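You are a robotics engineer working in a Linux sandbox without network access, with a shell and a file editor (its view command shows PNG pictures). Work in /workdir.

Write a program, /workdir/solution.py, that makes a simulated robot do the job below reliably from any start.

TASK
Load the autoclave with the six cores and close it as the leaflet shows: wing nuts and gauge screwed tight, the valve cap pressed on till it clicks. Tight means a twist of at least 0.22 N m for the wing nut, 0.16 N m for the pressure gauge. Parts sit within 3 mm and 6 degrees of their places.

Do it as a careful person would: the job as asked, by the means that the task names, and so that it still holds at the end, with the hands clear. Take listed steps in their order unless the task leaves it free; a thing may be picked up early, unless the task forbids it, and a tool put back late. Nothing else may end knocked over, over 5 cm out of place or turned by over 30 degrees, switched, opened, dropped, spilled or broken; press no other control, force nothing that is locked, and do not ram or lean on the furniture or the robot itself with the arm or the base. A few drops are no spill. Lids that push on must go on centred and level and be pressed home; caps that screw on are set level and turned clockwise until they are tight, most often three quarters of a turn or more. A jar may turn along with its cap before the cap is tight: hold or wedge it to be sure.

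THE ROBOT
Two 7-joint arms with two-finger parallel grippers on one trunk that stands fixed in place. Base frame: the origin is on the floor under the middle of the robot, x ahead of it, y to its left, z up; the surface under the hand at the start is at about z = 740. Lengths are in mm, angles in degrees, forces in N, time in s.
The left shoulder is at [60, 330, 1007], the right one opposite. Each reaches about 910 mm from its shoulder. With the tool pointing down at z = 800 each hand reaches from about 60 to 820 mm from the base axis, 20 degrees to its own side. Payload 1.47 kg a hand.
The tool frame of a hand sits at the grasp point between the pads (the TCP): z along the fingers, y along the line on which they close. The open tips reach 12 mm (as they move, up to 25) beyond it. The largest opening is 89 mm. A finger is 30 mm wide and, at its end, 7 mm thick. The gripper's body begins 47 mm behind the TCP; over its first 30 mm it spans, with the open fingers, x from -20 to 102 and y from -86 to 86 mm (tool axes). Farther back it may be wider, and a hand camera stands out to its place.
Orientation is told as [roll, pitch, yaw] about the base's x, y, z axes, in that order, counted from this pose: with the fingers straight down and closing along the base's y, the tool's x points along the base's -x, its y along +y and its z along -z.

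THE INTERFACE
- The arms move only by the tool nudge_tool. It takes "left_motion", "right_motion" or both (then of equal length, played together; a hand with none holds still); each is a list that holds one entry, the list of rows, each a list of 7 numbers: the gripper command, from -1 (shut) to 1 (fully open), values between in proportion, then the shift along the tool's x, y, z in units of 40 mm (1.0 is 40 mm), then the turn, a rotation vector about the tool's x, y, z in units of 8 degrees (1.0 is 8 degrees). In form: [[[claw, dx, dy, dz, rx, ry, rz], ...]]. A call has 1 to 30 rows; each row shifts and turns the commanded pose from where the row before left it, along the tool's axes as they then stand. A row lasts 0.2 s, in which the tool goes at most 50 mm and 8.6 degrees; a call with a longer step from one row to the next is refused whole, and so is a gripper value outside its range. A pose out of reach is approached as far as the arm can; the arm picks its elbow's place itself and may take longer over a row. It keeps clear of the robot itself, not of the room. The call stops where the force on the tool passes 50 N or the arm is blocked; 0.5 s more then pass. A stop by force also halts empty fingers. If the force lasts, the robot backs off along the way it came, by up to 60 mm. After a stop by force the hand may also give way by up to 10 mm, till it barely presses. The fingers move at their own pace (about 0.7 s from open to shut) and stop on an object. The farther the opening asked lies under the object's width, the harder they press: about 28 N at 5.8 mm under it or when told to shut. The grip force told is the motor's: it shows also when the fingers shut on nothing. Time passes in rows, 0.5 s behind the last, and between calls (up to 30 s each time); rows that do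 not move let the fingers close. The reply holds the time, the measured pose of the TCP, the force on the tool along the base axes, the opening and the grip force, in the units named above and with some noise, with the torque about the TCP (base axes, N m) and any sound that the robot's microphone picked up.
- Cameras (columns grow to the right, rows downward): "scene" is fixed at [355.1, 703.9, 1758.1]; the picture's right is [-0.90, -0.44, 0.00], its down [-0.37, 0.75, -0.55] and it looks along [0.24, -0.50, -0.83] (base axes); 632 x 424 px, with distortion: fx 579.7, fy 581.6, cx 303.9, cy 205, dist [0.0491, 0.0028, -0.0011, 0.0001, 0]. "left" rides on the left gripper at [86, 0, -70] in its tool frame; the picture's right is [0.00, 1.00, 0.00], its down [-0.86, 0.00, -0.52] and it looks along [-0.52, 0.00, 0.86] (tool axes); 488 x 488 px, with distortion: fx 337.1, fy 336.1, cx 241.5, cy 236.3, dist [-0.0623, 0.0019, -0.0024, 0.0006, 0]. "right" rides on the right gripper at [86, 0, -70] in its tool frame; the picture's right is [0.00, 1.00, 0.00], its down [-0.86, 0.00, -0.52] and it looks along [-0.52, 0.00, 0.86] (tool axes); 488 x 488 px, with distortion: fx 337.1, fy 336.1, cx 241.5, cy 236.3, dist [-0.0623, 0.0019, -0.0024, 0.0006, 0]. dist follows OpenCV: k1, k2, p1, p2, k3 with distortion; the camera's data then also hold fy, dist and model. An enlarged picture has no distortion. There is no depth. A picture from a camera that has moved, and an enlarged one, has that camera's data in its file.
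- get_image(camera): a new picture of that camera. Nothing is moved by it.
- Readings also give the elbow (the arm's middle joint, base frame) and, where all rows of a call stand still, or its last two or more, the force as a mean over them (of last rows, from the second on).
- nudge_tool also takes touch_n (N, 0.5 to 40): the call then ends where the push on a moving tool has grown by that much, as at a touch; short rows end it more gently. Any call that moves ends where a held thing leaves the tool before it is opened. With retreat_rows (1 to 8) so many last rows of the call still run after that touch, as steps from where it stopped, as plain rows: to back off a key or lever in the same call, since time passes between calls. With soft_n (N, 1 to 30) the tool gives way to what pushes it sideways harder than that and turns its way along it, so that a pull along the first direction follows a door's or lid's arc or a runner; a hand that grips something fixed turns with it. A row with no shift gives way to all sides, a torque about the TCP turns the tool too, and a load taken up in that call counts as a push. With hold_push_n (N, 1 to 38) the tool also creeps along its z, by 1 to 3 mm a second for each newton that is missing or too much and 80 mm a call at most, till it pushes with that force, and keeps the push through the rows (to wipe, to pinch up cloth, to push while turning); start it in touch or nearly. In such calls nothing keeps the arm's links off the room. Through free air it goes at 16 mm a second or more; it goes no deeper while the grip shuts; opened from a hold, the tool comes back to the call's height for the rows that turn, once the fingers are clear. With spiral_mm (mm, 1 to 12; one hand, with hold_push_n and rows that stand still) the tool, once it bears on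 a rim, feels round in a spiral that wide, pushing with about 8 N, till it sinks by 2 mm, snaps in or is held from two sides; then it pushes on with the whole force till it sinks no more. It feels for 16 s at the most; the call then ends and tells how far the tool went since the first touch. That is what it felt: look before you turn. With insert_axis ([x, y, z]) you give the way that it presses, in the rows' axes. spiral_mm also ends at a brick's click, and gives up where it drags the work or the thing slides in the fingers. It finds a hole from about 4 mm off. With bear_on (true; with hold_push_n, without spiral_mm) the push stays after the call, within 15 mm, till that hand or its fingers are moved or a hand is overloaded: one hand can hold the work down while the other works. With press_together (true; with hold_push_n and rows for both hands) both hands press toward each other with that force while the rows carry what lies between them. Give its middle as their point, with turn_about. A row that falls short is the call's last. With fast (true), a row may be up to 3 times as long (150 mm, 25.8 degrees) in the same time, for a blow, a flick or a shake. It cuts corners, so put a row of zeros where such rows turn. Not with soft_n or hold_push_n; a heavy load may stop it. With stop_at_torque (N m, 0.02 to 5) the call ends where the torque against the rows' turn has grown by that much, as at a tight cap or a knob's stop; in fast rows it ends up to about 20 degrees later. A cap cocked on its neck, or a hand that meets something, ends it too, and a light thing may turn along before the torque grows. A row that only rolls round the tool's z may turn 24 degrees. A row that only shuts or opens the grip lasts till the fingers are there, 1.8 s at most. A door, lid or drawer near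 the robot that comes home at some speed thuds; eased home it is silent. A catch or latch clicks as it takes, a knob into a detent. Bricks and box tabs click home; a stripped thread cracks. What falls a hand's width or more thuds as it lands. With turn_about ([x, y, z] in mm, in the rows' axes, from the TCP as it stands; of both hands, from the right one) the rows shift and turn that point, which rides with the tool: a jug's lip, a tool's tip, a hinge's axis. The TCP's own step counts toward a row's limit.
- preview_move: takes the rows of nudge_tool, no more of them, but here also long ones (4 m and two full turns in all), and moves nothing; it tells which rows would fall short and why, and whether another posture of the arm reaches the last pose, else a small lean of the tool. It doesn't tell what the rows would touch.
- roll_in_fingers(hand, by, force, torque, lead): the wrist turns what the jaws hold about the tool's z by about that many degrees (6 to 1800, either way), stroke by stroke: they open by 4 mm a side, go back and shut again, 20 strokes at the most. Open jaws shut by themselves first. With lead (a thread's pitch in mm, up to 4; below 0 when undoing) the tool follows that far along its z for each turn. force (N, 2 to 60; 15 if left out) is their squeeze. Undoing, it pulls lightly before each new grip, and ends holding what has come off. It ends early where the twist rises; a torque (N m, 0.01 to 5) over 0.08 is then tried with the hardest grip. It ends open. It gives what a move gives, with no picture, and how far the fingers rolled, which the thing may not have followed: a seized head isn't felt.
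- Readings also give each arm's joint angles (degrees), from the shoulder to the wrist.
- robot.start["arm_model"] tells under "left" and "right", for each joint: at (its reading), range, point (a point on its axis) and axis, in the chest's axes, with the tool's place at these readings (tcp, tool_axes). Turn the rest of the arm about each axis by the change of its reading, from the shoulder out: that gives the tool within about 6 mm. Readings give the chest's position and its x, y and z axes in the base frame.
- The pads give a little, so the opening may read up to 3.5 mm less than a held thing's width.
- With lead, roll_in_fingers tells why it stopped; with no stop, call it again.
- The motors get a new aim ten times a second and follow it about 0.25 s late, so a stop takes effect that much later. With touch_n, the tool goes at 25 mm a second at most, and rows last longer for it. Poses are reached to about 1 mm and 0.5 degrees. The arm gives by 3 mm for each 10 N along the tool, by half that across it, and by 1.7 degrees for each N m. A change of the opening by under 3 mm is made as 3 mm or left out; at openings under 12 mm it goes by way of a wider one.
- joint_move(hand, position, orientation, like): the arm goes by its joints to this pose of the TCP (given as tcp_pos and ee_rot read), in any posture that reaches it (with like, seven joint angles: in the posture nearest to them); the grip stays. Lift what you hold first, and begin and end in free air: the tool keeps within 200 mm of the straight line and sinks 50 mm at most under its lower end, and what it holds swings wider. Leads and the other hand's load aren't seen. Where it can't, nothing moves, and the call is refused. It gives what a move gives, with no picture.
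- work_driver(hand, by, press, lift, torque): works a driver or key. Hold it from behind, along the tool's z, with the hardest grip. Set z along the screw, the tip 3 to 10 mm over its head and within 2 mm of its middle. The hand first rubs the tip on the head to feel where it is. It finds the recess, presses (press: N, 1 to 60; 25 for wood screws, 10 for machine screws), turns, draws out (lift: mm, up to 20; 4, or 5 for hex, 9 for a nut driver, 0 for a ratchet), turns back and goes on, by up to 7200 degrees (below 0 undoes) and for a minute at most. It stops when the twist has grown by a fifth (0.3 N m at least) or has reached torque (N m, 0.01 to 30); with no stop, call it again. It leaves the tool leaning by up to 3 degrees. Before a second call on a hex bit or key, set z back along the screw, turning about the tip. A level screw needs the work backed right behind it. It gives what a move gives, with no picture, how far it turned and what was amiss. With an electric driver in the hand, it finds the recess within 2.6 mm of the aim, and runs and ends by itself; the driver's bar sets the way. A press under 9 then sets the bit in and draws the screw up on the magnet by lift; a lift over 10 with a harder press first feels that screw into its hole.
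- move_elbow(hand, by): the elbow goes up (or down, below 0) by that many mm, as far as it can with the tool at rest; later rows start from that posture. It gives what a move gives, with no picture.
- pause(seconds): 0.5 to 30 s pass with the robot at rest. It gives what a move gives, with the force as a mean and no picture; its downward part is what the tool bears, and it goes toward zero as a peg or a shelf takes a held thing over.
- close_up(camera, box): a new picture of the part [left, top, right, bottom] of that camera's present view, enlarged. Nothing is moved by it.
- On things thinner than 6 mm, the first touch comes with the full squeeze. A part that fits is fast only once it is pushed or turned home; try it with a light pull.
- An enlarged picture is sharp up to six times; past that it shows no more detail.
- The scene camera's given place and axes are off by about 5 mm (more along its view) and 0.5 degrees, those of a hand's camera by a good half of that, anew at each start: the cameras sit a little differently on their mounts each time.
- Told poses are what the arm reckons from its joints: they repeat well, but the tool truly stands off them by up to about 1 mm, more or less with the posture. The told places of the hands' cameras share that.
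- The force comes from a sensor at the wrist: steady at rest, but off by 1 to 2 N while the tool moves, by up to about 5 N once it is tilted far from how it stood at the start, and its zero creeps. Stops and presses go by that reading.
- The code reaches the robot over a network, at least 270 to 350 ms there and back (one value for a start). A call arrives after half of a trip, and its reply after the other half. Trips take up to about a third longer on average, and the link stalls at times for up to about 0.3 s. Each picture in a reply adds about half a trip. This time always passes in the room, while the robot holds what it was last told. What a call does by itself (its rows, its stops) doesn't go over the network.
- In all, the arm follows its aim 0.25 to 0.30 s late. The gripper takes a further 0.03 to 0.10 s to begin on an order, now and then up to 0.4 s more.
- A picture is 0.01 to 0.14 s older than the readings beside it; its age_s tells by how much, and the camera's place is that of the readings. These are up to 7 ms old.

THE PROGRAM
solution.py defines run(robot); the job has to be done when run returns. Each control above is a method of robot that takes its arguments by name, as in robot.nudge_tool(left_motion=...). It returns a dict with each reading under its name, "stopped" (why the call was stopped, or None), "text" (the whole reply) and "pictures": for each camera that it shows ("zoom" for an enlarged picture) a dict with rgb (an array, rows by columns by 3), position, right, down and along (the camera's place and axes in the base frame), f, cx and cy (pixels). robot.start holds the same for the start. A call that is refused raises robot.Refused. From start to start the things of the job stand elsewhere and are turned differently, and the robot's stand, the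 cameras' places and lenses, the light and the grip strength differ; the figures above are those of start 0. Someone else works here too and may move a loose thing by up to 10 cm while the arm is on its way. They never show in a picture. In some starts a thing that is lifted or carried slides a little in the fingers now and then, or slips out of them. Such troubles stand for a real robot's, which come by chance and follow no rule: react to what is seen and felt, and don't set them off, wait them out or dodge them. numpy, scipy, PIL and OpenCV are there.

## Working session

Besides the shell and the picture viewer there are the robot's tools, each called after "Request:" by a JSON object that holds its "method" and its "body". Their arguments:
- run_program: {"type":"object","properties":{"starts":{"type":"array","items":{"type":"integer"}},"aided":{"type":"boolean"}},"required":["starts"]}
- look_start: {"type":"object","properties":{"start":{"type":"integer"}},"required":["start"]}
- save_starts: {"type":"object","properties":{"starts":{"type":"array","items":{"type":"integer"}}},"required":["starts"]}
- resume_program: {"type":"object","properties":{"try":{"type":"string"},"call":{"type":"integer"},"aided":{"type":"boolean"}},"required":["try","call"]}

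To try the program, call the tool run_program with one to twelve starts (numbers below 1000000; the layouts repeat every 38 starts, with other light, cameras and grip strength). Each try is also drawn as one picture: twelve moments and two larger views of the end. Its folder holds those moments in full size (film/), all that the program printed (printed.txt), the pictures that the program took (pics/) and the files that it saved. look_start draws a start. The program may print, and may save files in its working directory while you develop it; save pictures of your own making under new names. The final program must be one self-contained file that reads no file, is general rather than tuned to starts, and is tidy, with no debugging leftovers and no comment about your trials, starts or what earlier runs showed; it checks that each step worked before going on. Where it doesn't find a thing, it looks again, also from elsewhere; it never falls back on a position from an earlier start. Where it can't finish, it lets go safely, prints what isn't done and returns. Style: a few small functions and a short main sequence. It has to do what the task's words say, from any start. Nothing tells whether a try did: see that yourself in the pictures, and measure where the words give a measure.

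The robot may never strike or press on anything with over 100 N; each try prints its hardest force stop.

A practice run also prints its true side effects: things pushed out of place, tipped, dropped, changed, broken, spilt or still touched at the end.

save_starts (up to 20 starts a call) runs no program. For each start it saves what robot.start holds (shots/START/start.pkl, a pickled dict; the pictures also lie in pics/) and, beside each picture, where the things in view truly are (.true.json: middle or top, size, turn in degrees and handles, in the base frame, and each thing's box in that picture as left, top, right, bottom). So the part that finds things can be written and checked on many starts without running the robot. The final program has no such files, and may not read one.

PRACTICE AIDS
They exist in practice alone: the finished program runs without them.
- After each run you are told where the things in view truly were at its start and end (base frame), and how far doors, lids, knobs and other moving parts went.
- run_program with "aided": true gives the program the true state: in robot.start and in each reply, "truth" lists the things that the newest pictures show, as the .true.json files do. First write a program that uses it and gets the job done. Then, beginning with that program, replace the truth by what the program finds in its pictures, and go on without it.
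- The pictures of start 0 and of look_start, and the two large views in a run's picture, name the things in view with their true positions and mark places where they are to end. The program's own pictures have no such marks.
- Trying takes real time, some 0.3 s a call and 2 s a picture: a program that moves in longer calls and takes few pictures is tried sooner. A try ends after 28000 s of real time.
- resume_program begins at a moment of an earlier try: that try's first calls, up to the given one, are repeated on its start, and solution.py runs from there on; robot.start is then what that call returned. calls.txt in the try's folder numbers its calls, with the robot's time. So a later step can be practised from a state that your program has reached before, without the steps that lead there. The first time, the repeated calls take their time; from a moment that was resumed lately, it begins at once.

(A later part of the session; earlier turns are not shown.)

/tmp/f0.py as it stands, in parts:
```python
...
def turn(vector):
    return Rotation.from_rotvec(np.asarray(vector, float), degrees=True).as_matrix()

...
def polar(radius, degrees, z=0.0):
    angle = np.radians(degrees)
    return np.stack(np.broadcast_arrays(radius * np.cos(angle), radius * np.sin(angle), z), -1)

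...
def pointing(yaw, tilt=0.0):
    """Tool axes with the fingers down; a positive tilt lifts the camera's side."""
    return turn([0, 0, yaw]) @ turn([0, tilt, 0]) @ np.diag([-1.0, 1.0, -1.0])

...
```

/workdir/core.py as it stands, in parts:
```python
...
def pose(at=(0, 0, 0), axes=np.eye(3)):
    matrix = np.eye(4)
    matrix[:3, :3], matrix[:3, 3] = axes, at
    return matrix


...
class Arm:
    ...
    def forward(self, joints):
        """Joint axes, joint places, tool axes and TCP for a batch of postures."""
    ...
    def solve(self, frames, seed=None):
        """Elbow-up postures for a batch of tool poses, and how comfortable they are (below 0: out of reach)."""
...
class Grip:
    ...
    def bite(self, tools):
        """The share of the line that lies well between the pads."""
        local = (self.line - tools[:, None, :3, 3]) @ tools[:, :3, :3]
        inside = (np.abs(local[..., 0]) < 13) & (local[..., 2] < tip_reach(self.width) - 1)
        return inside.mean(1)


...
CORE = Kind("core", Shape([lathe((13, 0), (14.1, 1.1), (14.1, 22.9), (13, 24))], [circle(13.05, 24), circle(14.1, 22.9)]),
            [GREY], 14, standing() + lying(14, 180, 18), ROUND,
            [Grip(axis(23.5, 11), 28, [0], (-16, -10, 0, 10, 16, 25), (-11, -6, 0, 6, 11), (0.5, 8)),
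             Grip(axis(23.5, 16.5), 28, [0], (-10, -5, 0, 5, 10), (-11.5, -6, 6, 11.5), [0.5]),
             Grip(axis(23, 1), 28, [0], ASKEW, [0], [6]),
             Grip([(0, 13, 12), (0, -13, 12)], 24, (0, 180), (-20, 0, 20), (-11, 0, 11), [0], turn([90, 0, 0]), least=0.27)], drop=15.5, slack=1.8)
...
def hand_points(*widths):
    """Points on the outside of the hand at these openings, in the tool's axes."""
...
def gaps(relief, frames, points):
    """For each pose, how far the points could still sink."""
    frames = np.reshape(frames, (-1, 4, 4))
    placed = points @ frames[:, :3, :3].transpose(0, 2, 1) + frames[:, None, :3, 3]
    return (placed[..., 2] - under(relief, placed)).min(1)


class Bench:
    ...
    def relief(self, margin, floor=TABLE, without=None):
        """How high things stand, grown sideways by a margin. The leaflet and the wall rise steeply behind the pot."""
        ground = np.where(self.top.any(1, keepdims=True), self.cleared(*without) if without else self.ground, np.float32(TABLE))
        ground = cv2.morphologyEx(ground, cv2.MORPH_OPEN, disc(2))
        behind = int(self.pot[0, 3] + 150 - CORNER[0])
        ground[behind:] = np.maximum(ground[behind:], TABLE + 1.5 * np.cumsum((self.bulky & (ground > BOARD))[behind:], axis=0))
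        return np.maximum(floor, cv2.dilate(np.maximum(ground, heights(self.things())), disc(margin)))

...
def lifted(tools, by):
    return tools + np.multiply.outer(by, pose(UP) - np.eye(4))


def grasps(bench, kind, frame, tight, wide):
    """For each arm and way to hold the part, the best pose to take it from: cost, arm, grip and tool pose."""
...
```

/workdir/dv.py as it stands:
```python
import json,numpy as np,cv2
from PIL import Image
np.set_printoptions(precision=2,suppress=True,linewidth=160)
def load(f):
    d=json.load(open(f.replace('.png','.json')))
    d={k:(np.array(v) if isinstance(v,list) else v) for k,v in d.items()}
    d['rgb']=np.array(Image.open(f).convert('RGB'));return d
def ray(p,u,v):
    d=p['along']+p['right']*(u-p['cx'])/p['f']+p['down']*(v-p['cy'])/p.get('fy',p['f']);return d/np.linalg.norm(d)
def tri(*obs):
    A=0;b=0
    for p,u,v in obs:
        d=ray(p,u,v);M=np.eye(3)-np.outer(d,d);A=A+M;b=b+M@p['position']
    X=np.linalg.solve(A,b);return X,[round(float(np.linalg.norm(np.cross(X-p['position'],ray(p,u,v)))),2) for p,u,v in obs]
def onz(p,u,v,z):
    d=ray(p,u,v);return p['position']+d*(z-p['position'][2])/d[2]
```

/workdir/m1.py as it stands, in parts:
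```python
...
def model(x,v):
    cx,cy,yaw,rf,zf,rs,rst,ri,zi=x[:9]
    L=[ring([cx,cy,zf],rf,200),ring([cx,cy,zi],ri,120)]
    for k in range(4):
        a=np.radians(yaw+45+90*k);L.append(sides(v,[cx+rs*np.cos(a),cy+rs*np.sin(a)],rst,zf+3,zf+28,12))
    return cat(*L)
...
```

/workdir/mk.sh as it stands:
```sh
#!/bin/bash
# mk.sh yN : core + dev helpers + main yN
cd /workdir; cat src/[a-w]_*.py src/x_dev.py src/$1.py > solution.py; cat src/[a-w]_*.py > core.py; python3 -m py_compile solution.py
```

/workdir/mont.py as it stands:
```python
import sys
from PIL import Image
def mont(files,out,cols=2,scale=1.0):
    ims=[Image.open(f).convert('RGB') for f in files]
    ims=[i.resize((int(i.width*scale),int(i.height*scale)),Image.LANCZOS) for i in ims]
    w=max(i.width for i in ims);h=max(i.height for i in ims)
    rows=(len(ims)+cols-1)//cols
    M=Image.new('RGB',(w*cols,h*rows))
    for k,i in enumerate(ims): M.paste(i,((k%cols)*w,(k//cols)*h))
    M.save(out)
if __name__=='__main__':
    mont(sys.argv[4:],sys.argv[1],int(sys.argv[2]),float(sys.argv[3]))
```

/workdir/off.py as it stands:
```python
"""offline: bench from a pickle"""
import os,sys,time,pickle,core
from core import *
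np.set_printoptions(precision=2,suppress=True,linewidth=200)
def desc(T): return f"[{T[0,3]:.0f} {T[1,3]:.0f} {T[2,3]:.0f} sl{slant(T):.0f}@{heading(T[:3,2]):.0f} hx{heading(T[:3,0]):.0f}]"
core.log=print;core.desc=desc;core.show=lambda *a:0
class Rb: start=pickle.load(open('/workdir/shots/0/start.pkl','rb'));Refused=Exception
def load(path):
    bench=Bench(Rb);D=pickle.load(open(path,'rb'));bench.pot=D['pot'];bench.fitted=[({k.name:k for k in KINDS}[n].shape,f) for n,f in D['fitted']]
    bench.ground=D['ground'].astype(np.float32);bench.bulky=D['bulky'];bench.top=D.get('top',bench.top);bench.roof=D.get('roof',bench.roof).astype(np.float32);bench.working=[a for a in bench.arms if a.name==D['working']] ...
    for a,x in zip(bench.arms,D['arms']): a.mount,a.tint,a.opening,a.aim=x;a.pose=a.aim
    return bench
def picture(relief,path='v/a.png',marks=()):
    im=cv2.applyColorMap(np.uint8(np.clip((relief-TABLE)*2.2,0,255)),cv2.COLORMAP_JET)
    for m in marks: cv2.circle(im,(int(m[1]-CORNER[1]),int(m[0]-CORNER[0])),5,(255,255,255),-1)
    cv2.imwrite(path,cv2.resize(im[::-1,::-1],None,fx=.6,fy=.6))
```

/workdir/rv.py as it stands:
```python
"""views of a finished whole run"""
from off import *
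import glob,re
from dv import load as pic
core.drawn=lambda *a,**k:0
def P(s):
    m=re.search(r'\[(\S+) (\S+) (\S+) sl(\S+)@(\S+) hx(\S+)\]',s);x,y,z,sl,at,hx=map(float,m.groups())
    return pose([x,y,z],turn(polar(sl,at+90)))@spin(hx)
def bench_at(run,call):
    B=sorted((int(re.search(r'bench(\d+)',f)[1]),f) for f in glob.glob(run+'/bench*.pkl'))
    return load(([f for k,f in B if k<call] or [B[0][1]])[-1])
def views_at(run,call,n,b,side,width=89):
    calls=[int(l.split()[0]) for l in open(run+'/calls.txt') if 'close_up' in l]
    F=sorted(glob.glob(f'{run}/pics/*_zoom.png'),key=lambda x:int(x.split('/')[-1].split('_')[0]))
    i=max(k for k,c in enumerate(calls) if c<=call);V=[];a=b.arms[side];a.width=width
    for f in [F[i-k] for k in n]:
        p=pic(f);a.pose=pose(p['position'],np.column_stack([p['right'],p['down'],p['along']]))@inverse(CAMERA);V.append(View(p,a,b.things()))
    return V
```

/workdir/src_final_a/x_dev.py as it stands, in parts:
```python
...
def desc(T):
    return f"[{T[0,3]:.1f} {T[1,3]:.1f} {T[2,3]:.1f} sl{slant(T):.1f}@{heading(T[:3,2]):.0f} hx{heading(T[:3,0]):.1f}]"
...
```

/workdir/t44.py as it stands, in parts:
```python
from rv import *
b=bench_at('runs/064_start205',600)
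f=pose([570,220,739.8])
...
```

Request:
{"method": "run_program", "body": {"starts": [28,29,30,31,32,33,34,35,36,37]}}

```text
start 28: the program ran to its end; ended at 2976 s after 1311 calls; force stops 0; side effects: none; picture: runs/065_start28/film.png
truly, at the start (base frame, mm): lower carrier middle [709.0, 255.0, 779.0], turned 77.0 degrees; core shelf middle [450.0, 70.0, 754.0], turned -180.0 degrees; concrete core middle [416.0, 232.0, 752.0], turned 141.0 degrees; concrete core middle [519.0, 340.0, 752.0], turned -114.0 degrees; concrete core middle [405.0, 310.0, 752.0], turned -8.0 degrees; concrete core middle [413.0, 425.0, 752.0], turned -117.0 degrees; concrete core middle [600.0, 254.0, 752.0], turned 169.0 degrees; concrete core middle [515.0, 406.0, 752.0], turned 58.0 degrees; red seal middle [643.0, 409.0, 744.0], turned -66.0 degrees; autoclave lid middle [626.0, -128.0, 760.0], turned 112.0 degrees; thick washer middle [422.0, -134.0, 757.0], turned -93.0 degrees; thick washer middle [419.0, -184.0, 757.0], turned -93.0 degrees; thick washer middle [417.0, -234.0, 757.0], turned -93.0 degrees; thick washer middle [414.0, -284.0, 757.0], turned -93.0 degrees; wing nut middle [457.0, 170.0, 748.0], turned 74.0 degrees; wing nut middle [607.0, -410.0, 748.0], turned -87.0 degrees
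truly, at the end (base frame, mm): lower carrier middle [598.0, 59.0, 799.0], turned -89.0 degrees; core shelf middle [599.0, 59.0, 808.0], turned 30.0 degrees; concrete core middle [584.0, 36.0, 776.0], turned 159.0 degrees; concrete core middle [584.0, 83.0, 810.0], turned 89.0 degrees; concrete core middle [583.0, 82.0, 776.0], turned 1.0 degrees; concrete core middle [627.0, 60.0, 776.0], turned 131.0 degrees; concrete core middle [585.0, 33.0, 810.0], turned 19.0 degrees; concrete core middle [626.0, 59.0, 810.0], turned 33.0 degrees; red seal middle [599.0, 59.0, 844.0], turned 10.0 degrees; autoclave lid middle [598.0, 60.0, 868.0], turned -90.0 degrees; thick washer middle [551.0, 13.0, 856.0], turned -17.0 degrees; thick washer middle [551.0, 107.0, 856.0], turned -31.0 degrees; thick washer middle [645.0, 107.0, 856.0], turned -89.0 degrees; thick washer middle [644.0, 14.0, 856.0], turned -68.0 degrees; wing nut middle [645.0, 107.0, 870.0], turned 8.0 degrees; wing nut middle [551.0, 107.0, 870.0], turned -175.0 degrees
The wing nut is tight at 0.44 N m.
The wing nut is tight at 0.41 N m.
The wing nut is tight at 0.41 N m.
The wing nut is tight at 0.43 N m.
The gauge is tight at 0.56 N m.
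The autoclave is loaded and closed.

start 29: the program ran to its end; ended at 3297 s after 1510 calls; force stops 0; side effects: none; picture: runs/065_start29/film.png
truly, at the start (base frame, mm): lower carrier middle [549.0, 427.0, 779.0], turned 92.0 degrees; core shelf middle [511.0, 170.0, 754.0], turned 134.0 degrees; concrete core middle [399.0, 347.0, 752.0], turned -168.0 degrees; concrete core middle [518.0, 286.0, 752.0], turned -174.0 degrees; concrete core middle [403.0, 255.0, 752.0], turned 55.0 degrees; concrete core middle [456.0, 356.0, 752.0], turned 33.0 degrees; concrete core middle [423.0, -18.0, 752.0], turned 149.0 degrees; concrete core middle [607.0, 295.0, 752.0], turned 15.0 degrees; red seal middle [719.0, 310.0, 744.0], turned -75.0 degrees; autoclave lid middle [770.0, -162.0, 760.0], turned 124.0 degrees; thick washer middle [473.0, -181.0, 757.0], turned -90.0 degrees; thick washer middle [473.0, -231.0, 757.0], turned -90.0 degrees; thick washer middle [473.0, -281.0, 757.0], turned -90.0 degrees; thick washer middle [474.0, -331.0, 757.0], turned -90.0 degrees; wing nut middle [715.0, 25.0, 748.0], turned -170.0 degrees; wing nut middle [423.0, -107.0, 748.0], turned 123.0 degrees
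truly, at the end (base frame, mm): lower carrier middle [599.0, 10.0, 799.0], turned 150.0 degrees; core shelf middle [599.0, 10.0, 808.0], turned 149.0 degrees; concrete core middle [585.0, 34.0, 776.0], turned -162.0 degrees; concrete core middle [585.0, 35.0, 810.0], turned 100.0 degrees; concrete core middle [626.0, 10.0, 810.0], turned 174.0 degrees; concrete core middle [627.0, 10.0, 776.0], turned -77.0 degrees; concrete core middle [585.0, -14.0, 776.0], turned 6.0 degrees; concrete core middle [584.0, -15.0, 810.0], turned 37.0 degrees; red seal middle [598.0, 9.0, 844.0], turned -36.0 degrees; autoclave lid middle [598.0, 10.0, 868.0], turned -90.0 degrees; thick washer middle [644.0, -37.0, 856.0], turned 105.0 degrees; thick washer middle [552.0, -38.0, 856.0], turned 137.0 degrees; thick washer middle [551.0, 56.0, 856.0], turned 1.0 degrees; thick washer middle [644.0, 57.0, 856.0], turned 129.0 degrees; wing nut middle [645.0, 57.0, 870.0], turned 156.0 degrees; wing nut middle [551.0, -37.0, 870.0], turned 54.0 degrees
The wing nut is tight at 0.41 N m.
The wing nut is tight at 0.44 N m.
The wing nut is tight at 0.56 N m.
The wing nut is tight at 0.43 N m.
The gauge is tight at 0.52 N m.
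The autoclave is loaded and closed.

start 30: the program ran to its end; ended at 3079 s after 1380 calls; force stops 1, the hardest at 50 N; side effects: none; picture: runs/065_start30/film.png
truly, at the start (base frame, mm): lower carrier middle [446.0, 256.0, 779.0], turned -13.0 degrees; core shelf middle [355.0, 86.0, 754.0], turned 15.0 degrees; concrete core middle [347.0, -20.0, 752.0], turned -64.0 degrees; concrete core middle [412.0, 372.0, 752.0], turned -69.0 degrees; concrete core middle [649.0, 159.0, 752.0], turned -59.0 degrees; concrete core middle [417.0, 471.0, 752.0], turned -64.0 degrees; concrete core middle [341.0, 472.0, 752.0], turned 162.0 degrees; concrete core middle [463.0, 146.0, 752.0], turned -142.0 degrees; red seal middle [531.0, 412.0, 744.0], turned -5.0 degrees; autoclave lid middle [728.0, -144.0, 760.0], turned 112.0 degrees; thick washer middle [318.0, -192.0, 757.0], turned -90.0 degrees; thick washer middle [318.0, -242.0, 757.0], turned -90.0 degrees; thick washer middle [319.0, -292.0, 757.0], turned -90.0 degrees; thick washer middle [319.0, -342.0, 757.0], turned -90.0 degrees; wing nut middle [570.0, -413.0, 748.0], turned -68.0 degrees; wing nut middle [455.0, -240.0, 748.0], turned 48.0 degrees
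truly, at the end (base frame, mm): lower carrier middle [499.0, 9.0, 799.0], turned 30.0 degrees; core shelf middle [500.0, 10.0, 808.0], turned 31.0 degrees; concrete core middle [486.0, -15.0, 810.0], turned 9.0 degrees; concrete core middle [528.0, 9.0, 776.0], turned -168.0 degrees; concrete core middle [527.0, 10.0, 810.0], turned -86.0 degrees; concrete core middle [485.0, 35.0, 810.0], turned -12.0 degrees; concrete core middle [484.0, -15.0, 776.0], turned 148.0 degrees; concrete core middle [485.0, 33.0, 776.0], turned 36.0 degrees; red seal middle [499.0, 9.0, 844.0], turned 166.0 degrees; autoclave lid middle [497.0, 10.0, 868.0], turned -90.0 degrees; thick washer middle [452.0, -37.0, 856.0], turned 65.0 degrees; thick washer middle [544.0, 57.0, 856.0], turned -123.0 degrees; thick washer middle [450.0, 56.0, 856.0], turned 12.0 degrees; thick washer middle [545.0, -37.0, 856.0], turned -110.0 degrees; wing nut middle [451.0, -37.0, 870.0], turned 120.0 degrees; wing nut middle [545.0, 57.0, 870.0], turned 63.0 degrees
The wing nut is tight at 0.40 N m.
The wing nut is tight at 0.66 N m.
The wing nut is tight at 0.41 N m.
The wing nut is tight at 0.50 N m.
The gauge is tight at 0.51 N m.
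The autoclave is loaded and closed.

start 31: the program ran to its end; ended at 1120 s after 436 calls; force stops 0; side effects: none; picture: runs/065_start31/film.png
truly, at the start (base frame, mm): lower carrier middle [729.0, 245.0, 779.0], turned -74.0 degrees; core shelf middle [475.0, 111.0, 754.0], turned -2.0 degrees; concrete core middle [627.0, 215.0, 752.0], turned 9.0 degrees; concrete core middle [721.0, 539.0, 752.0], turned -111.0 degrees; concrete core middle [496.0, 214.0, 752.0], turned 142.0 degrees; concrete core middle [487.0, 424.0, 752.0], turned 161.0 degrees; concrete core middle [839.0, 103.0, 752.0], turned 40.0 degrees; concrete core middle [547.0, 193.0, 752.0], turned 101.0 degrees; red seal middle [728.0, 433.0, 744.0], turned -89.0 degrees; autoclave lid middle [711.0, -190.0, 760.0], turned 87.0 degrees; thick washer middle [495.0, -115.0, 757.0], turned -90.0 degrees; thick washer middle [495.0, -165.0, 757.0], turned -90.0 degrees; thick washer middle [495.0, -215.0, 757.0], turned -90.0 degrees; thick washer middle [495.0, -265.0, 757.0], turned -90.0 degrees; wing nut middle [755.0, -81.0, 748.0], turned -38.0 degrees; wing nut middle [618.0, -280.0, 748.0], turned 91.0 degrees
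truly, at the end (base frame, mm): lower carrier middle [648.0, 60.0, 799.0], turned -91.0 degrees; core shelf middle [475.0, 111.0, 754.0], turned -2.0 degrees; concrete core middle [627.0, 215.0, 752.0], turned 9.0 degrees; concrete core middle [721.0, 539.0, 752.0], turned -111.0 degrees; concrete core middle [496.0, 214.0, 752.0], turned 142.0 degrees; concrete core middle [636.0, 84.0, 776.0], turned 61.0 degrees; concrete core middle [920.0, 51.0, 752.0], turned 45.0 degrees; concrete core middle [677.0, 60.0, 776.0], turned 78.0 degrees; red seal middle [728.0, 433.0, 744.0], turned -89.0 degrees; autoclave lid middle [711.0, -190.0, 760.0], turned 87.0 degrees; thick washer middle [495.0, -115.0, 757.0], turned -90.0 degrees; thick washer middle [495.0, -165.0, 757.0], turned -90.0 degrees; thick washer middle [495.0, -215.0, 757.0], turned -90.0 degrees; thick washer middle [495.0, -265.0, 757.0], turned -90.0 degrees; wing nut middle [755.0, -81.0, 748.0], turned -38.0 degrees; wing nut middle [618.0, -280.0, 748.0], turned 91.0 degrees
Not done: loading the cores; seal, lid and washers; wing nuts; gauge; valve cap (the core lies where no hand can take it).

start 32: the program ran to its end; ended at 3183 s after 1456 calls; force stops 0; side effects: none; picture: runs/065_start32/film.png
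truly, at the start (base frame, mm): lower carrier middle [679.0, 217.0, 779.0], turned 74.0 degrees; core shelf middle [515.0, 182.0, 754.0], turned 168.0 degrees; concrete core middle [368.0, 65.0, 752.0], turned 171.0 degrees; concrete core middle [545.0, 359.0, 752.0], turned 176.0 degrees; concrete core middle [388.0, 402.0, 752.0], turned -145.0 degrees; concrete core middle [539.0, 298.0, 752.0], turned 136.0 degrees; concrete core middle [400.0, 279.0, 752.0], turned 127.0 degrees; concrete core middle [464.0, 361.0, 752.0], turned 121.0 degrees; red seal middle [597.0, 488.0, 744.0], turned 121.0 degrees; autoclave lid middle [566.0, -226.0, 760.0], turned 1.0 degrees; thick washer middle [392.0, -169.0, 757.0], turned -87.0 degrees; thick washer middle [395.0, -218.0, 757.0], turned -87.0 degrees; thick washer middle [398.0, -268.0, 757.0], turned -87.0 degrees; thick washer middle [400.0, -318.0, 757.0], turned -87.0 degrees; wing nut middle [745.0, -174.0, 748.0], turned -91.0 degrees; wing nut middle [667.0, 37.0, 748.0], turned -171.0 degrees
truly, at the end (base frame, mm): lower carrier middle [549.0, 8.0, 799.0], turned -90.0 degrees; core shelf middle [549.0, 8.0, 808.0], turned 149.0 degrees; concrete core middle [577.0, 8.0, 776.0], turned -41.0 degrees; concrete core middle [577.0, 8.0, 810.0], turned 141.0 degrees; concrete core middle [533.0, -16.0, 776.0], turned -152.0 degrees; concrete core middle [534.0, -16.0, 810.0], turned 162.0 degrees; concrete core middle [535.0, 33.0, 810.0], turned -31.0 degrees; concrete core middle [534.0, 33.0, 776.0], turned 30.0 degrees; red seal middle [549.0, 10.0, 844.0], turned 90.0 degrees; autoclave lid middle [548.0, 11.0, 868.0], turned -90.0 degrees; thick washer middle [501.0, -37.0, 856.0], turned 162.0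 degrees; thick washer middle [595.0, 57.0, 856.0], turned 138.0 degrees; thick washer middle [595.0, -36.0, 856.0], turned 150.0 degrees; thick washer middle [501.0, 56.0, 856.0], turned 98.0 degrees; wing nut middle [595.0, -37.0, 869.0], turned 67.0 degrees; wing nut middle [501.0, -37.0, 870.0], turned -42.0 degrees
The wing nut is tight at 0.41 N m.
The wing nut is tight at 0.42 N m.
The wing nut is tight at 0.43 N m.
The wing nut is tight at 0.40 N m.
The gauge is tight at 0.58 N m.
The autoclave is loaded and closed.

start 33: the program ran to its end; ended at 3248 s after 1461 calls; force stops 0; side effects: none; picture: runs/065_start33/film.png
truly, at the start (base frame, mm): lower carrier middle [519.0, 254.0, 779.0], turned -100.0 degrees; core shelf middle [499.0, 439.0, 754.0], turned 24.0 degrees; concrete core middle [387.0, 317.0, 752.0], turned 7.0 degrees; concrete core middle [641.0, 318.0, 752.0], turned 110.0 degrees; concrete core middle [419.0, -23.0, 752.0], turned 146.0 degrees; concrete core middle [710.0, -8.0, 752.0], turned 118.0 degrees; concrete core middle [497.0, 117.0, 752.0], turned 179.0 degrees; concrete core middle [368.0, 111.0, 752.0], turned -14.0 degrees; red seal middle [668.0, 187.0, 744.0], turned -166.0 degrees; autoclave lid middle [576.0, -248.0, 760.0], turned -95.0 degrees; thick washer middle [403.0, -176.0, 757.0], turned -91.0 degrees; thick washer middle [402.0, -226.0, 757.0], turned -91.0 degrees; thick washer middle [402.0, -276.0, 757.0], turned -91.0 degrees; thick washer middle [401.0, -325.0, 757.0], turned -91.0 degrees; wing nut middle [524.0, -144.0, 748.0], turned -17.0 degrees; wing nut middle [334.0, -239.0, 748.0], turned 10.0 degrees
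truly, at the end (base frame, mm): lower carrier middle [549.0, -41.0, 799.0], turned 29.0 degrees; core shelf middle [550.0, -41.0, 808.0], turned 30.0 degrees; concrete core middle [578.0, -40.0, 810.0], turned -99.0 degrees; concrete core middle [535.0, -18.0, 810.0], turned 33.0 degrees; concrete core middle [535.0, -66.0, 776.0], turned 0.0 degrees; concrete core middle [537.0, -66.0, 810.0], turned 87.0 degrees; concrete core middle [536.0, -17.0, 776.0], turned -100.0 degrees; concrete core middle [578.0, -41.0, 776.0], turned 25.0 degrees; red seal middle [548.0, -41.0, 844.0], turned 55.0 degrees; autoclave lid middle [548.0, -40.0, 868.0], turned -90.0 degrees; thick washer middle [594.0, 7.0, 856.0], turned 65.0 degrees; thick washer middle [502.0, -87.0, 856.0], turned 73.0 degrees; thick washer middle [595.0, -86.0, 856.0], turned 149.0 degrees; thick washer middle [501.0, 6.0, 856.0], turned 2.0 degrees; wing nut middle [501.0, -87.0, 870.0], turned 112.0 degrees; wing nut middle [595.0, -87.0, 869.0], turned 32.0 degrees
The wing nut is tight at 0.40 N m.
The wing nut is tight at 0.59 N m.
The wing nut is tight at 0.45 N m.
The wing nut is tight at 0.40 N m.
The gauge is tight at 0.52 N m.
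The autoclave is loaded and closed.

start 34: the program ran to its end; ended at 3329 s after 1527 calls; force stops 0; side effects: none; picture: runs/065_start34/film.png
truly, at the start (base frame, mm): lower carrier middle [695.0, 177.0, 779.0], turned -142.0 degrees; core shelf middle [480.0, -35.0, 754.0], turned -97.0 degrees; concrete core middle [542.0, 227.0, 752.0], turned -13.0 degrees; concrete core middle [525.0, 292.0, 752.0], turned 132.0 degrees; concrete core middle [578.0, 173.0, 752.0], turned 144.0 degrees; concrete core middle [443.0, 264.0, 752.0], turned -67.0 degrees; concrete core middle [490.0, 434.0, 752.0], turned 170.0 degrees; concrete core middle [527.0, 107.0, 752.0], turned -101.0 degrees; red seal middle [669.0, 389.0, 744.0], turned -6.0 degrees; autoclave lid middle [728.0, -168.0, 760.0], turned 80.0 degrees; thick washer middle [480.0, -135.0, 757.0], turned -90.0 degrees; thick washer middle [480.0, -185.0, 757.0], turned -90.0 degrees; thick washer middle [479.0, -235.0, 757.0], turned -90.0 degrees; thick washer middle [479.0, -285.0, 757.0], turned -90.0 degrees; wing nut middle [851.0, -77.0, 748.0], turned 123.0 degrees; wing nut middle [743.0, -295.0, 748.0], turned 12.0 degrees
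truly, at the end (base frame, mm): lower carrier middle [649.0, 10.0, 799.0], turned -90.0 degrees; core shelf middle [649.0, 10.0, 808.0], turned -89.0 degrees; concrete core middle [677.0, 10.0, 810.0], turned -47.0 degrees; concrete core middle [636.0, -14.0, 810.0], turned -15.0 degrees; concrete core middle [635.0, 34.0, 776.0], turned -133.0 degrees; concrete core middle [635.0, 33.0, 810.0], turned -165.0 degrees; concrete core middle [635.0, -13.0, 776.0], turned -57.0 degrees; concrete core middle [678.0, 10.0, 776.0], turned -125.0 degrees; red seal middle [648.0, 10.0, 844.0], turned -42.0 degrees; autoclave lid middle [648.0, 10.0, 868.0], turned -90.0 degrees; thick washer middle [694.0, -37.0, 856.0], turned -45.0 degrees; thick washer middle [601.0, -36.0, 856.0], turned -41.0 degrees; thick washer middle [601.0, 56.0, 856.0], turned -6.0 degrees; thick washer middle [695.0, 57.0, 856.0], turned -179.0 degrees; wing nut middle [601.0, 57.0, 870.0], turned -46.0 degrees; wing nut middle [601.0, -37.0, 870.0], turned -140.0 degrees
The wing nut is tight at 0.43 N m.
The wing nut is tight at 0.41 N m.
The wing nut is tight at 0.42 N m.
The wing nut is tight at 0.40 N m.
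The gauge is tight at 0.47 N m.
The autoclave is loaded and closed.

start 35: the program ran to its end; ended at 3460 s after 1545 calls; force stops 0; side effects: none; picture: runs/065_start35/film.png
truly, at the start (base frame, mm): lower carrier middle [670.0, 133.0, 779.0], turned -43.0 degrees; core shelf middle [467.0, 238.0, 754.0], turned 50.0 degrees; concrete core middle [413.0, -85.0, 752.0], turned -45.0 degrees; concrete core middle [373.0, 54.0, 752.0], turned 89.0 degrees; concrete core middle [468.0, 400.0, 752.0], turned -92.0 degrees; concrete core middle [464.0, 99.0, 752.0], turned -179.0 degrees; concrete core middle [746.0, 5.0, 752.0], turned 61.0 degrees; concrete core middle [359.0, 376.0, 752.0], turned 49.0 degrees; red seal middle [608.0, 396.0, 744.0], turned -70.0 degrees; autoclave lid middle [564.0, -261.0, 760.0], turned -173.0 degrees; thick washer middle [395.0, -215.0, 757.0], turned -90.0 degrees; thick washer middle [395.0, -265.0, 757.0], turned -90.0 degrees; thick washer middle [395.0, -315.0, 757.0], turned -90.0 degrees; thick washer middle [395.0, -365.0, 757.0], turned -90.0 degrees; wing nut middle [739.0, -58.0, 748.0], turned 18.0 degrees; wing nut middle [722.0, -171.0, 748.0], turned -28.0 degrees
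truly, at the end (base frame, mm): lower carrier middle [548.0, -41.0, 799.0], turned 150.0 degrees; core shelf middle [548.0, -42.0, 808.0], turned 150.0 degrees; concrete core middle [534.0, -65.0, 776.0], turned 164.0 degrees; concrete core middle [535.0, -17.0, 776.0], turned 58.0 degrees; concrete core middle [533.0, -18.0, 810.0], turned 110.0 degrees; concrete core middle [577.0, -41.0, 776.0], turned 74.0 degrees; concrete core middle [535.0, -66.0, 810.0], turned 2.0 degrees; concrete core middle [575.0, -41.0, 810.0], turned -65.0 degrees; red seal middle [548.0, -41.0, 844.0], turned -20.0 degrees; autoclave lid middle [547.0, -40.0, 868.0], turned -90.0 degrees; thick washer middle [595.0, -87.0, 856.0], turned 100.0 degrees; thick washer middle [502.0, -88.0, 856.0], turned 32.0 degrees; thick washer middle [595.0, 7.0, 856.0], turned -142.0 degrees; thick washer middle [500.0, 6.0, 856.0], turned 103.0 degrees; wing nut middle [595.0, -87.0, 870.0], turned 171.0 degrees; wing nut middle [501.0, -87.0, 870.0], turned 106.0 degrees
The wing nut is tight at 0.41 N m.
The wing nut is tight at 0.43 N m.
The wing nut is tight at 0.47 N m.
The wing nut is tight at 0.43 N m.
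The gauge is tight at 0.58 N m.
The autoclave is loaded and closed.

start 36: the program ran to its end; ended at 2900 s after 1351 calls; force stops 0; side effects: none; picture: runs/065_start36/film.png
truly, at the start (base frame, mm): lower carrier middle [680.0, 235.0, 779.0], turned 2.0 degrees; core shelf middle [541.0, 165.0, 754.0], turned -162.0 degrees; concrete core middle [639.0, 372.0, 752.0], turned -30.0 degrees; concrete core middle [531.0, 377.0, 752.0], turned -78.0 degrees; concrete core middle [537.0, 310.0, 752.0], turned -146.0 degrees; concrete core middle [789.0, 180.0, 752.0], turned 66.0 degrees; concrete core middle [447.0, 200.0, 752.0], turned -51.0 degrees; concrete core middle [466.0, 409.0, 752.0], turned -106.0 degrees; red seal middle [769.0, 390.0, 744.0], turned -56.0 degrees; autoclave lid middle [698.0, -210.0, 760.0], turned -90.0 degrees; thick washer middle [473.0, -117.0, 757.0], turned -94.0 degrees; thick washer middle [470.0, -167.0, 757.0], turned -94.0 degrees; thick washer middle [466.0, -217.0, 757.0], turned -94.0 degrees; thick washer middle [463.0, -266.0, 757.0], turned -94.0 degrees; wing nut middle [505.0, 32.0, 748.0], turned -159.0 degrees; wing nut middle [641.0, -110.0, 748.0], turned -64.0 degrees
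truly, at the end (base frame, mm): lower carrier middle [648.0, 11.0, 799.0], turned 30.0 degrees; core shelf middle [648.0, 11.0, 808.0], turned -90.0 degrees; concrete core middle [634.0, -14.0, 776.0], turned 104.0 degrees; concrete core middle [634.0, 36.0, 810.0], turned -158.0 degrees; concrete core middle [634.0, -14.0, 810.0], turned -112.0 degrees; concrete core middle [676.0, 11.0, 810.0], turned 38.0 degrees; concrete core middle [634.0, 34.0, 776.0], turned 35.0 degrees; concrete core middle [676.0, 12.0, 776.0], turned 148.0 degrees; red seal middle [647.0, 10.0, 844.0], turned -58.0 degrees; autoclave lid middle [648.0, 11.0, 868.0], turned -90.0 degrees; thick washer middle [694.0, 57.0, 856.0], turned 128.0 degrees; thick washer middle [602.0, -37.0, 856.0], turned -45.0 degrees; thick washer middle [695.0, -36.0, 856.0], turned 14.0 degrees; thick washer middle [601.0, 56.0, 856.0], turned -3.0 degrees; wing nut middle [695.0, -37.0, 869.0], turned 26.0 degrees; wing nut middle [601.0, -37.0, 870.0], turned -69.0 degrees
The wing nut is tight at 0.41 N m.
The wing nut is tight at 0.40 N m.
The wing nut is tight at 0.40 N m.
The wing nut is tight at 0.44 N m.
The gauge is tight at 0.49 N m.
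The autoclave is loaded and closed.

start 37: the program ran to its end; ended at 2950 s after 1402 calls; force stops 0; side effects: none; picture: runs/065_start37/film.png
truly, at the start (base frame, mm): lower carrier middle [549.0, 464.0, 779.0], turned 48.0 degrees; core shelf middle [430.0, 106.0, 754.0], turned 117.0 degrees; concrete core middle [582.0, 295.0, 752.0], turned 105.0 degrees; concrete core middle [395.0, 274.0, 752.0], turned 152.0 degrees; concrete core middle [513.0, 308.0, 752.0], turned 143.0 degrees; concrete core middle [449.0, 393.0, 752.0], turned 93.0 degrees; concrete core middle [464.0, 238.0, 752.0], turned 86.0 degrees; concrete core middle [418.0, 327.0, 752.0], turned -27.0 degrees; red seal middle [711.0, 345.0, 744.0], turned 153.0 degrees; autoclave lid middle [680.0, -163.0, 760.0], turned 1.0 degrees; thick washer middle [483.0, -117.0, 757.0], turned -86.0 degrees; thick washer middle [487.0, -167.0, 757.0], turned -86.0 degrees; thick washer middle [490.0, -217.0, 757.0], turned -86.0 degrees; thick washer middle [494.0, -267.0, 757.0], turned -86.0 degrees; wing nut middle [390.0, -232.0, 748.0], turned -124.0 degrees; wing nut middle [788.0, -253.0, 748.0], turned -107.0 degrees
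truly, at the end (base frame, mm): lower carrier middle [597.0, 59.0, 799.0], turned 150.0 degrees; core shelf middle [597.0, 59.0, 808.0], turned -91.0 degrees; concrete core middle [583.0, 36.0, 810.0], turned 111.0 degrees; concrete core middle [625.0, 59.0, 810.0], turned -88.0 degrees; concrete core middle [583.0, 84.0, 810.0], turned 64.0 degrees; concrete core middle [626.0, 59.0, 776.0], turned -9.0 degrees; concrete core middle [584.0, 35.0, 776.0], turned -129.0 degrees; concrete core middle [583.0, 84.0, 776.0], turned -125.0 degrees; red seal middle [598.0, 60.0, 844.0], turned 35.0 degrees; autoclave lid middle [597.0, 60.0, 868.0], turned -90.0 degrees; thick washer middle [644.0, 13.0, 856.0], turned -129.0 degrees; thick washer middle [552.0, 12.0, 856.0], turned -53.0 degrees; thick washer middle [644.0, 107.0, 856.0], turned -76.0 degrees; thick washer middle [551.0, 106.0, 856.0], turned 45.0 degrees; wing nut middle [551.0, 107.0, 870.0], turned -176.0 degrees; wing nut middle [645.0, 13.0, 870.0], turned 165.0 degrees
The wing nut is tight at 0.42 N m.
The wing nut is tight at 0.58 N m.
The wing nut is tight at 0.43 N m.
The wing nut is tight at 0.43 N m.
The gauge is tight at 0.50 N m.
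The autoclave is loaded and closed.
```

```bash
cd /workdir; ls runs/065_start28/ runs/065_start28/film | head -40; F=""; for s in 28 29 30 32 33 34 35 36 37; do F="$F $(ls runs/065_start$s/pics/*_zoom.png | sort -t/ -k4 -n | tail -1)"; done; echo $F; python3 mont.py v/a.png 3 0.66 $F
```

```text
runs/065_start28/:
calls.txt
film
film.png
pics
printed.txt
solution.py

runs/065_start28/film:
00_0s.png
01_71s.png
02_126s.png
03_294s.png
04_466s.png
05_795s.png
06_982s.png
07_1343s.png
08_1656s.png
09_2261s.png
10_2641s.png
11_2976s.png
runs/065_start28/pics/1371_zoom.png runs/065_start29/pics/1573_zoom.png runs/065_start30/pics/1444_zoom.png runs/065_start32/pics/1521_zoom.png runs/065_start33/pics/1528_zoom.png runs/065_start34/pics/1592_zoom.png runs/065_start35/pics/1612_zoom.png runs/065_start36/pics/1415_zoom.png runs/065_start37/pics/1463_zoom.png
```

View /workdir/v/a.png

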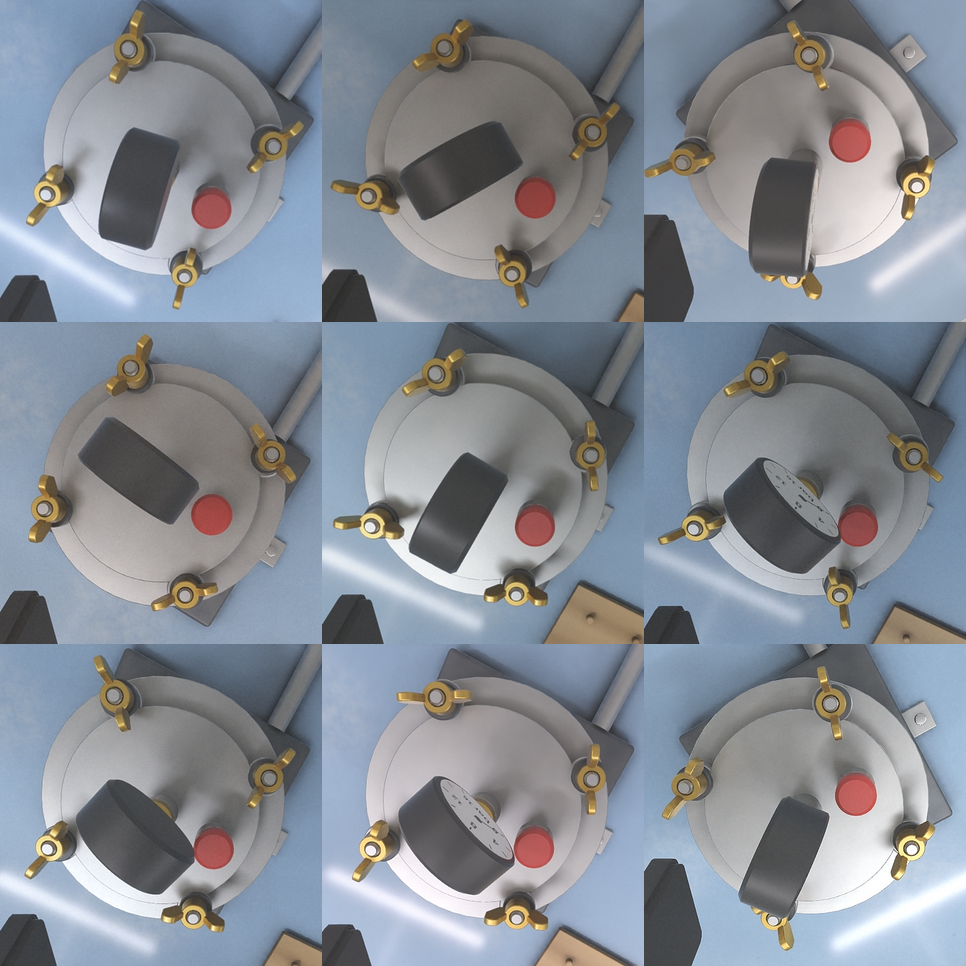

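View /workdir/runs/065_start31/film.png

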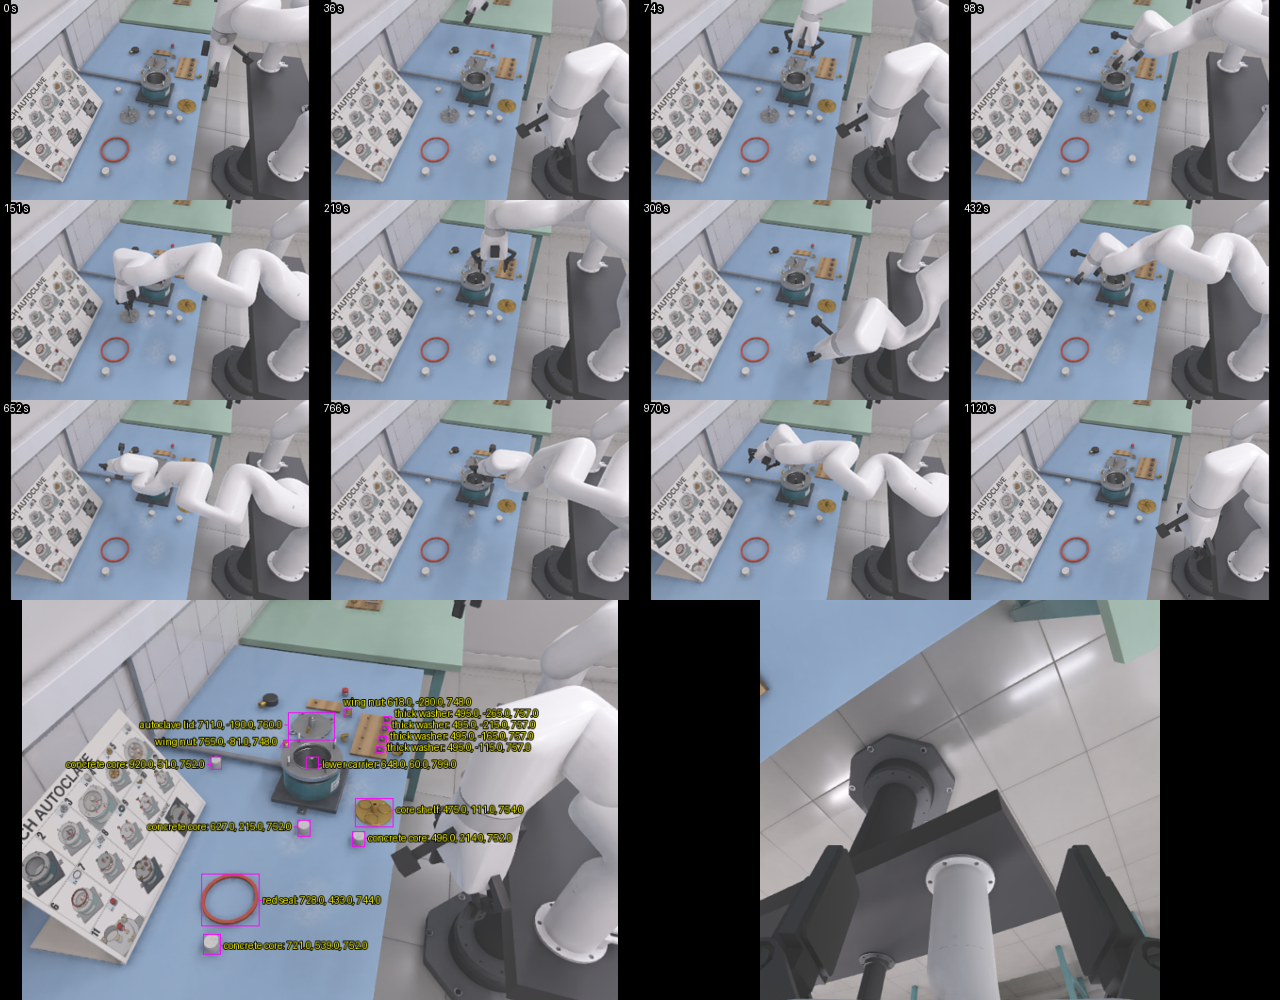

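```bash
cd /workdir && cat src/[a-w]_*.py > core.py; cat > t45.py <<'E'
from rv import *
b=bench_at('runs/064_start205',150)
print(desc(b.pot))
f=pose([920,51,740])
L,R=b.arms
# every way of holding, without the planner's bars
for arm in b.arms:
  out=[]
  for grip in CORE.grips[:3]:
    parts=np.tile(f@CORE.turns[:24],(len(grip.tools),1,1));tools=parts@np.repeat(grip.tools,24,axis=0)
    hand=hand_points(grip.width,grip.width+12);rel=b.relief(2,without=(CORE.shape,f))
    tools=lifted(tools,np.maximum(0,1.5-gaps(rel,tools,hand)));bite=grip.bite(np.linalg.inv(parts)@tools)
    J,e=arm.solve(tools);pl=arm.forward(J)[1]
    off=np.linalg.norm(np.linspace(pl[:,3],pl[:,5],12)-b.pot[:3,3],axis=2).min(0)
    J2,e2=arm.solve(lifted(tools,110))
    for i in np.flatnonzero((e>-90)&(bite>.2)): out.append((e[i],e2[i],off[i],bite[i],desc(tools[i]),J[i].round()))
  print(arm.name,len(out))
  for o in sorted(out,key=lambda o:-o[0])[:14]: print('  ',*[round(x,2) if isinstance(x,float) else x for x in o])
print(len(grasps(b,CORE,f,*[b.relief(m,without=(CORE.shape,f)) for m in (2,5)])))
print(b.relief(2)[[750,770,790,810],801])
E
python3 t45.py; awk '{print $4}' runs/065_start31/calls.txt | sort | uniq -c
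```

```text
[647 59 840 sl0@-145 hx0]
left 0
right 0
0
[740. 740. 740. 740.]
    122 close_up
     28 joint_move
     11 move_elbow
    275 nudge_tool
```

```bash
cd /workdir && cat > t46.py <<'E'
from rv import *
b=bench_at('runs/064_start205',150)
L,R=b.arms
print(L.model['range'].tolist());print(L.model['point'].round().tolist(),L.model['tcp'])
# greatest horizontal reach of the finger tips at z=752 for each lean of the tool and roll
for tilt in (0,30,45,55,62,68,75,82,90):
  row=[]
  for yaw in (0,180):
    r=np.arange(700,1060,4.)
    br=-18
    axes=turn(polar(tilt,br-90))@pointing(br+yaw)
    T=np.array([pose([*(L.shoulder[:2]+polar(x,br)[:2]),752],axes)@pose([0,0,-20]) for x in r])
    J,e=L.solve(T)
    ok=e>-90
    row.append((r[ok].max() if ok.any() else 0, r[e>-24].max() if (e>-24).any() else 0, J[np.flatnonzero(ok)[-1]].round().tolist() if ok.any() else 0))
  print(tilt,row)
print(np.linalg.norm([920-60,51-330]),np.linalg.norm([920-60,51+330]),np.linalg.norm([839-60,103-330]))
E
python3 t46.py
```

```text
[[-175.0, 175.0], [-116.0, 118.0], [-175.0, 175.0], [-3.0, 181.0], [-175.0, 175.0], [-95.0, 178.0], [-175.0, 175.0]]
[[60.0, 330.0, 0.0], [60.0, 330.0, 0.0], [-29.0, 443.0, 255.0], [10.0, 418.0, 280.0], [288.0, 224.0, 371.0], [288.0, 224.0, 371.0], [349.0, 179.0, 274.0]] [348.5 178.7 124.4]
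0 [(0, 0, 0), (np.float64(724.0), np.float64(720.0), [18.0, 76.0, 0.0, 28.0, -0.0, 76.0, -0.0])]
30 [(np.float64(712.0), 0, [20.0, 46.0, -2.0, 98.0, 6.0, 7.0, 175.0]), (np.float64(844.0), np.float64(840.0), [18.0, 82.0, 0.0, 30.0, -0.0, 39.0, -0.0])]
45 [(np.float64(848.0), 0, [20.0, 72.0, -2.0, 59.0, 7.0, 5.0, 175.0]), (np.float64(880.0), np.float64(876.0), [18.0, 90.0, 0.0, 24.0, 0.0, 21.0, -0.0])]
55 [(np.float64(884.0), 0, [19.0, 86.0, -2.0, 38.0, 7.0, 1.0, 175.0]), (np.float64(888.0), 0, [18.0, 90.0, 0.0, 31.0, -0.0, 4.0, -0.0])]
62 [(np.float64(888.0), 0, [19.0, 94.0, -0.0, 30.0, 7.0, -6.0, 174.0]), (np.float64(888.0), 0, [18.0, 93.0, 0.0, 31.0, -0.0, -6.0, 0.0])]
68 [(np.float64(884.0), 0, [18.0, 99.0, 2.0, 26.0, 3.0, -12.0, 175.0]), (np.float64(884.0), 0, [18.0, 99.0, -0.0, 26.0, -0.0, -13.0, 0.0])]
75 [(0, 0, 0), (np.float64(872.0), 0, [18.0, 102.0, -0.0, 25.0, -0.0, -22.0, 0.0])]
82 [(0, 0, 0), (0, 0, 0)]
90 [(0, 0, 0), (0, 0, 0)]
904.1244383379978 940.6173504672344 811.4000246487549
```

```bash
cd /workdir && cmp solution.py final_a.py && ./mk.sh y9
```

```text
(no output)
```

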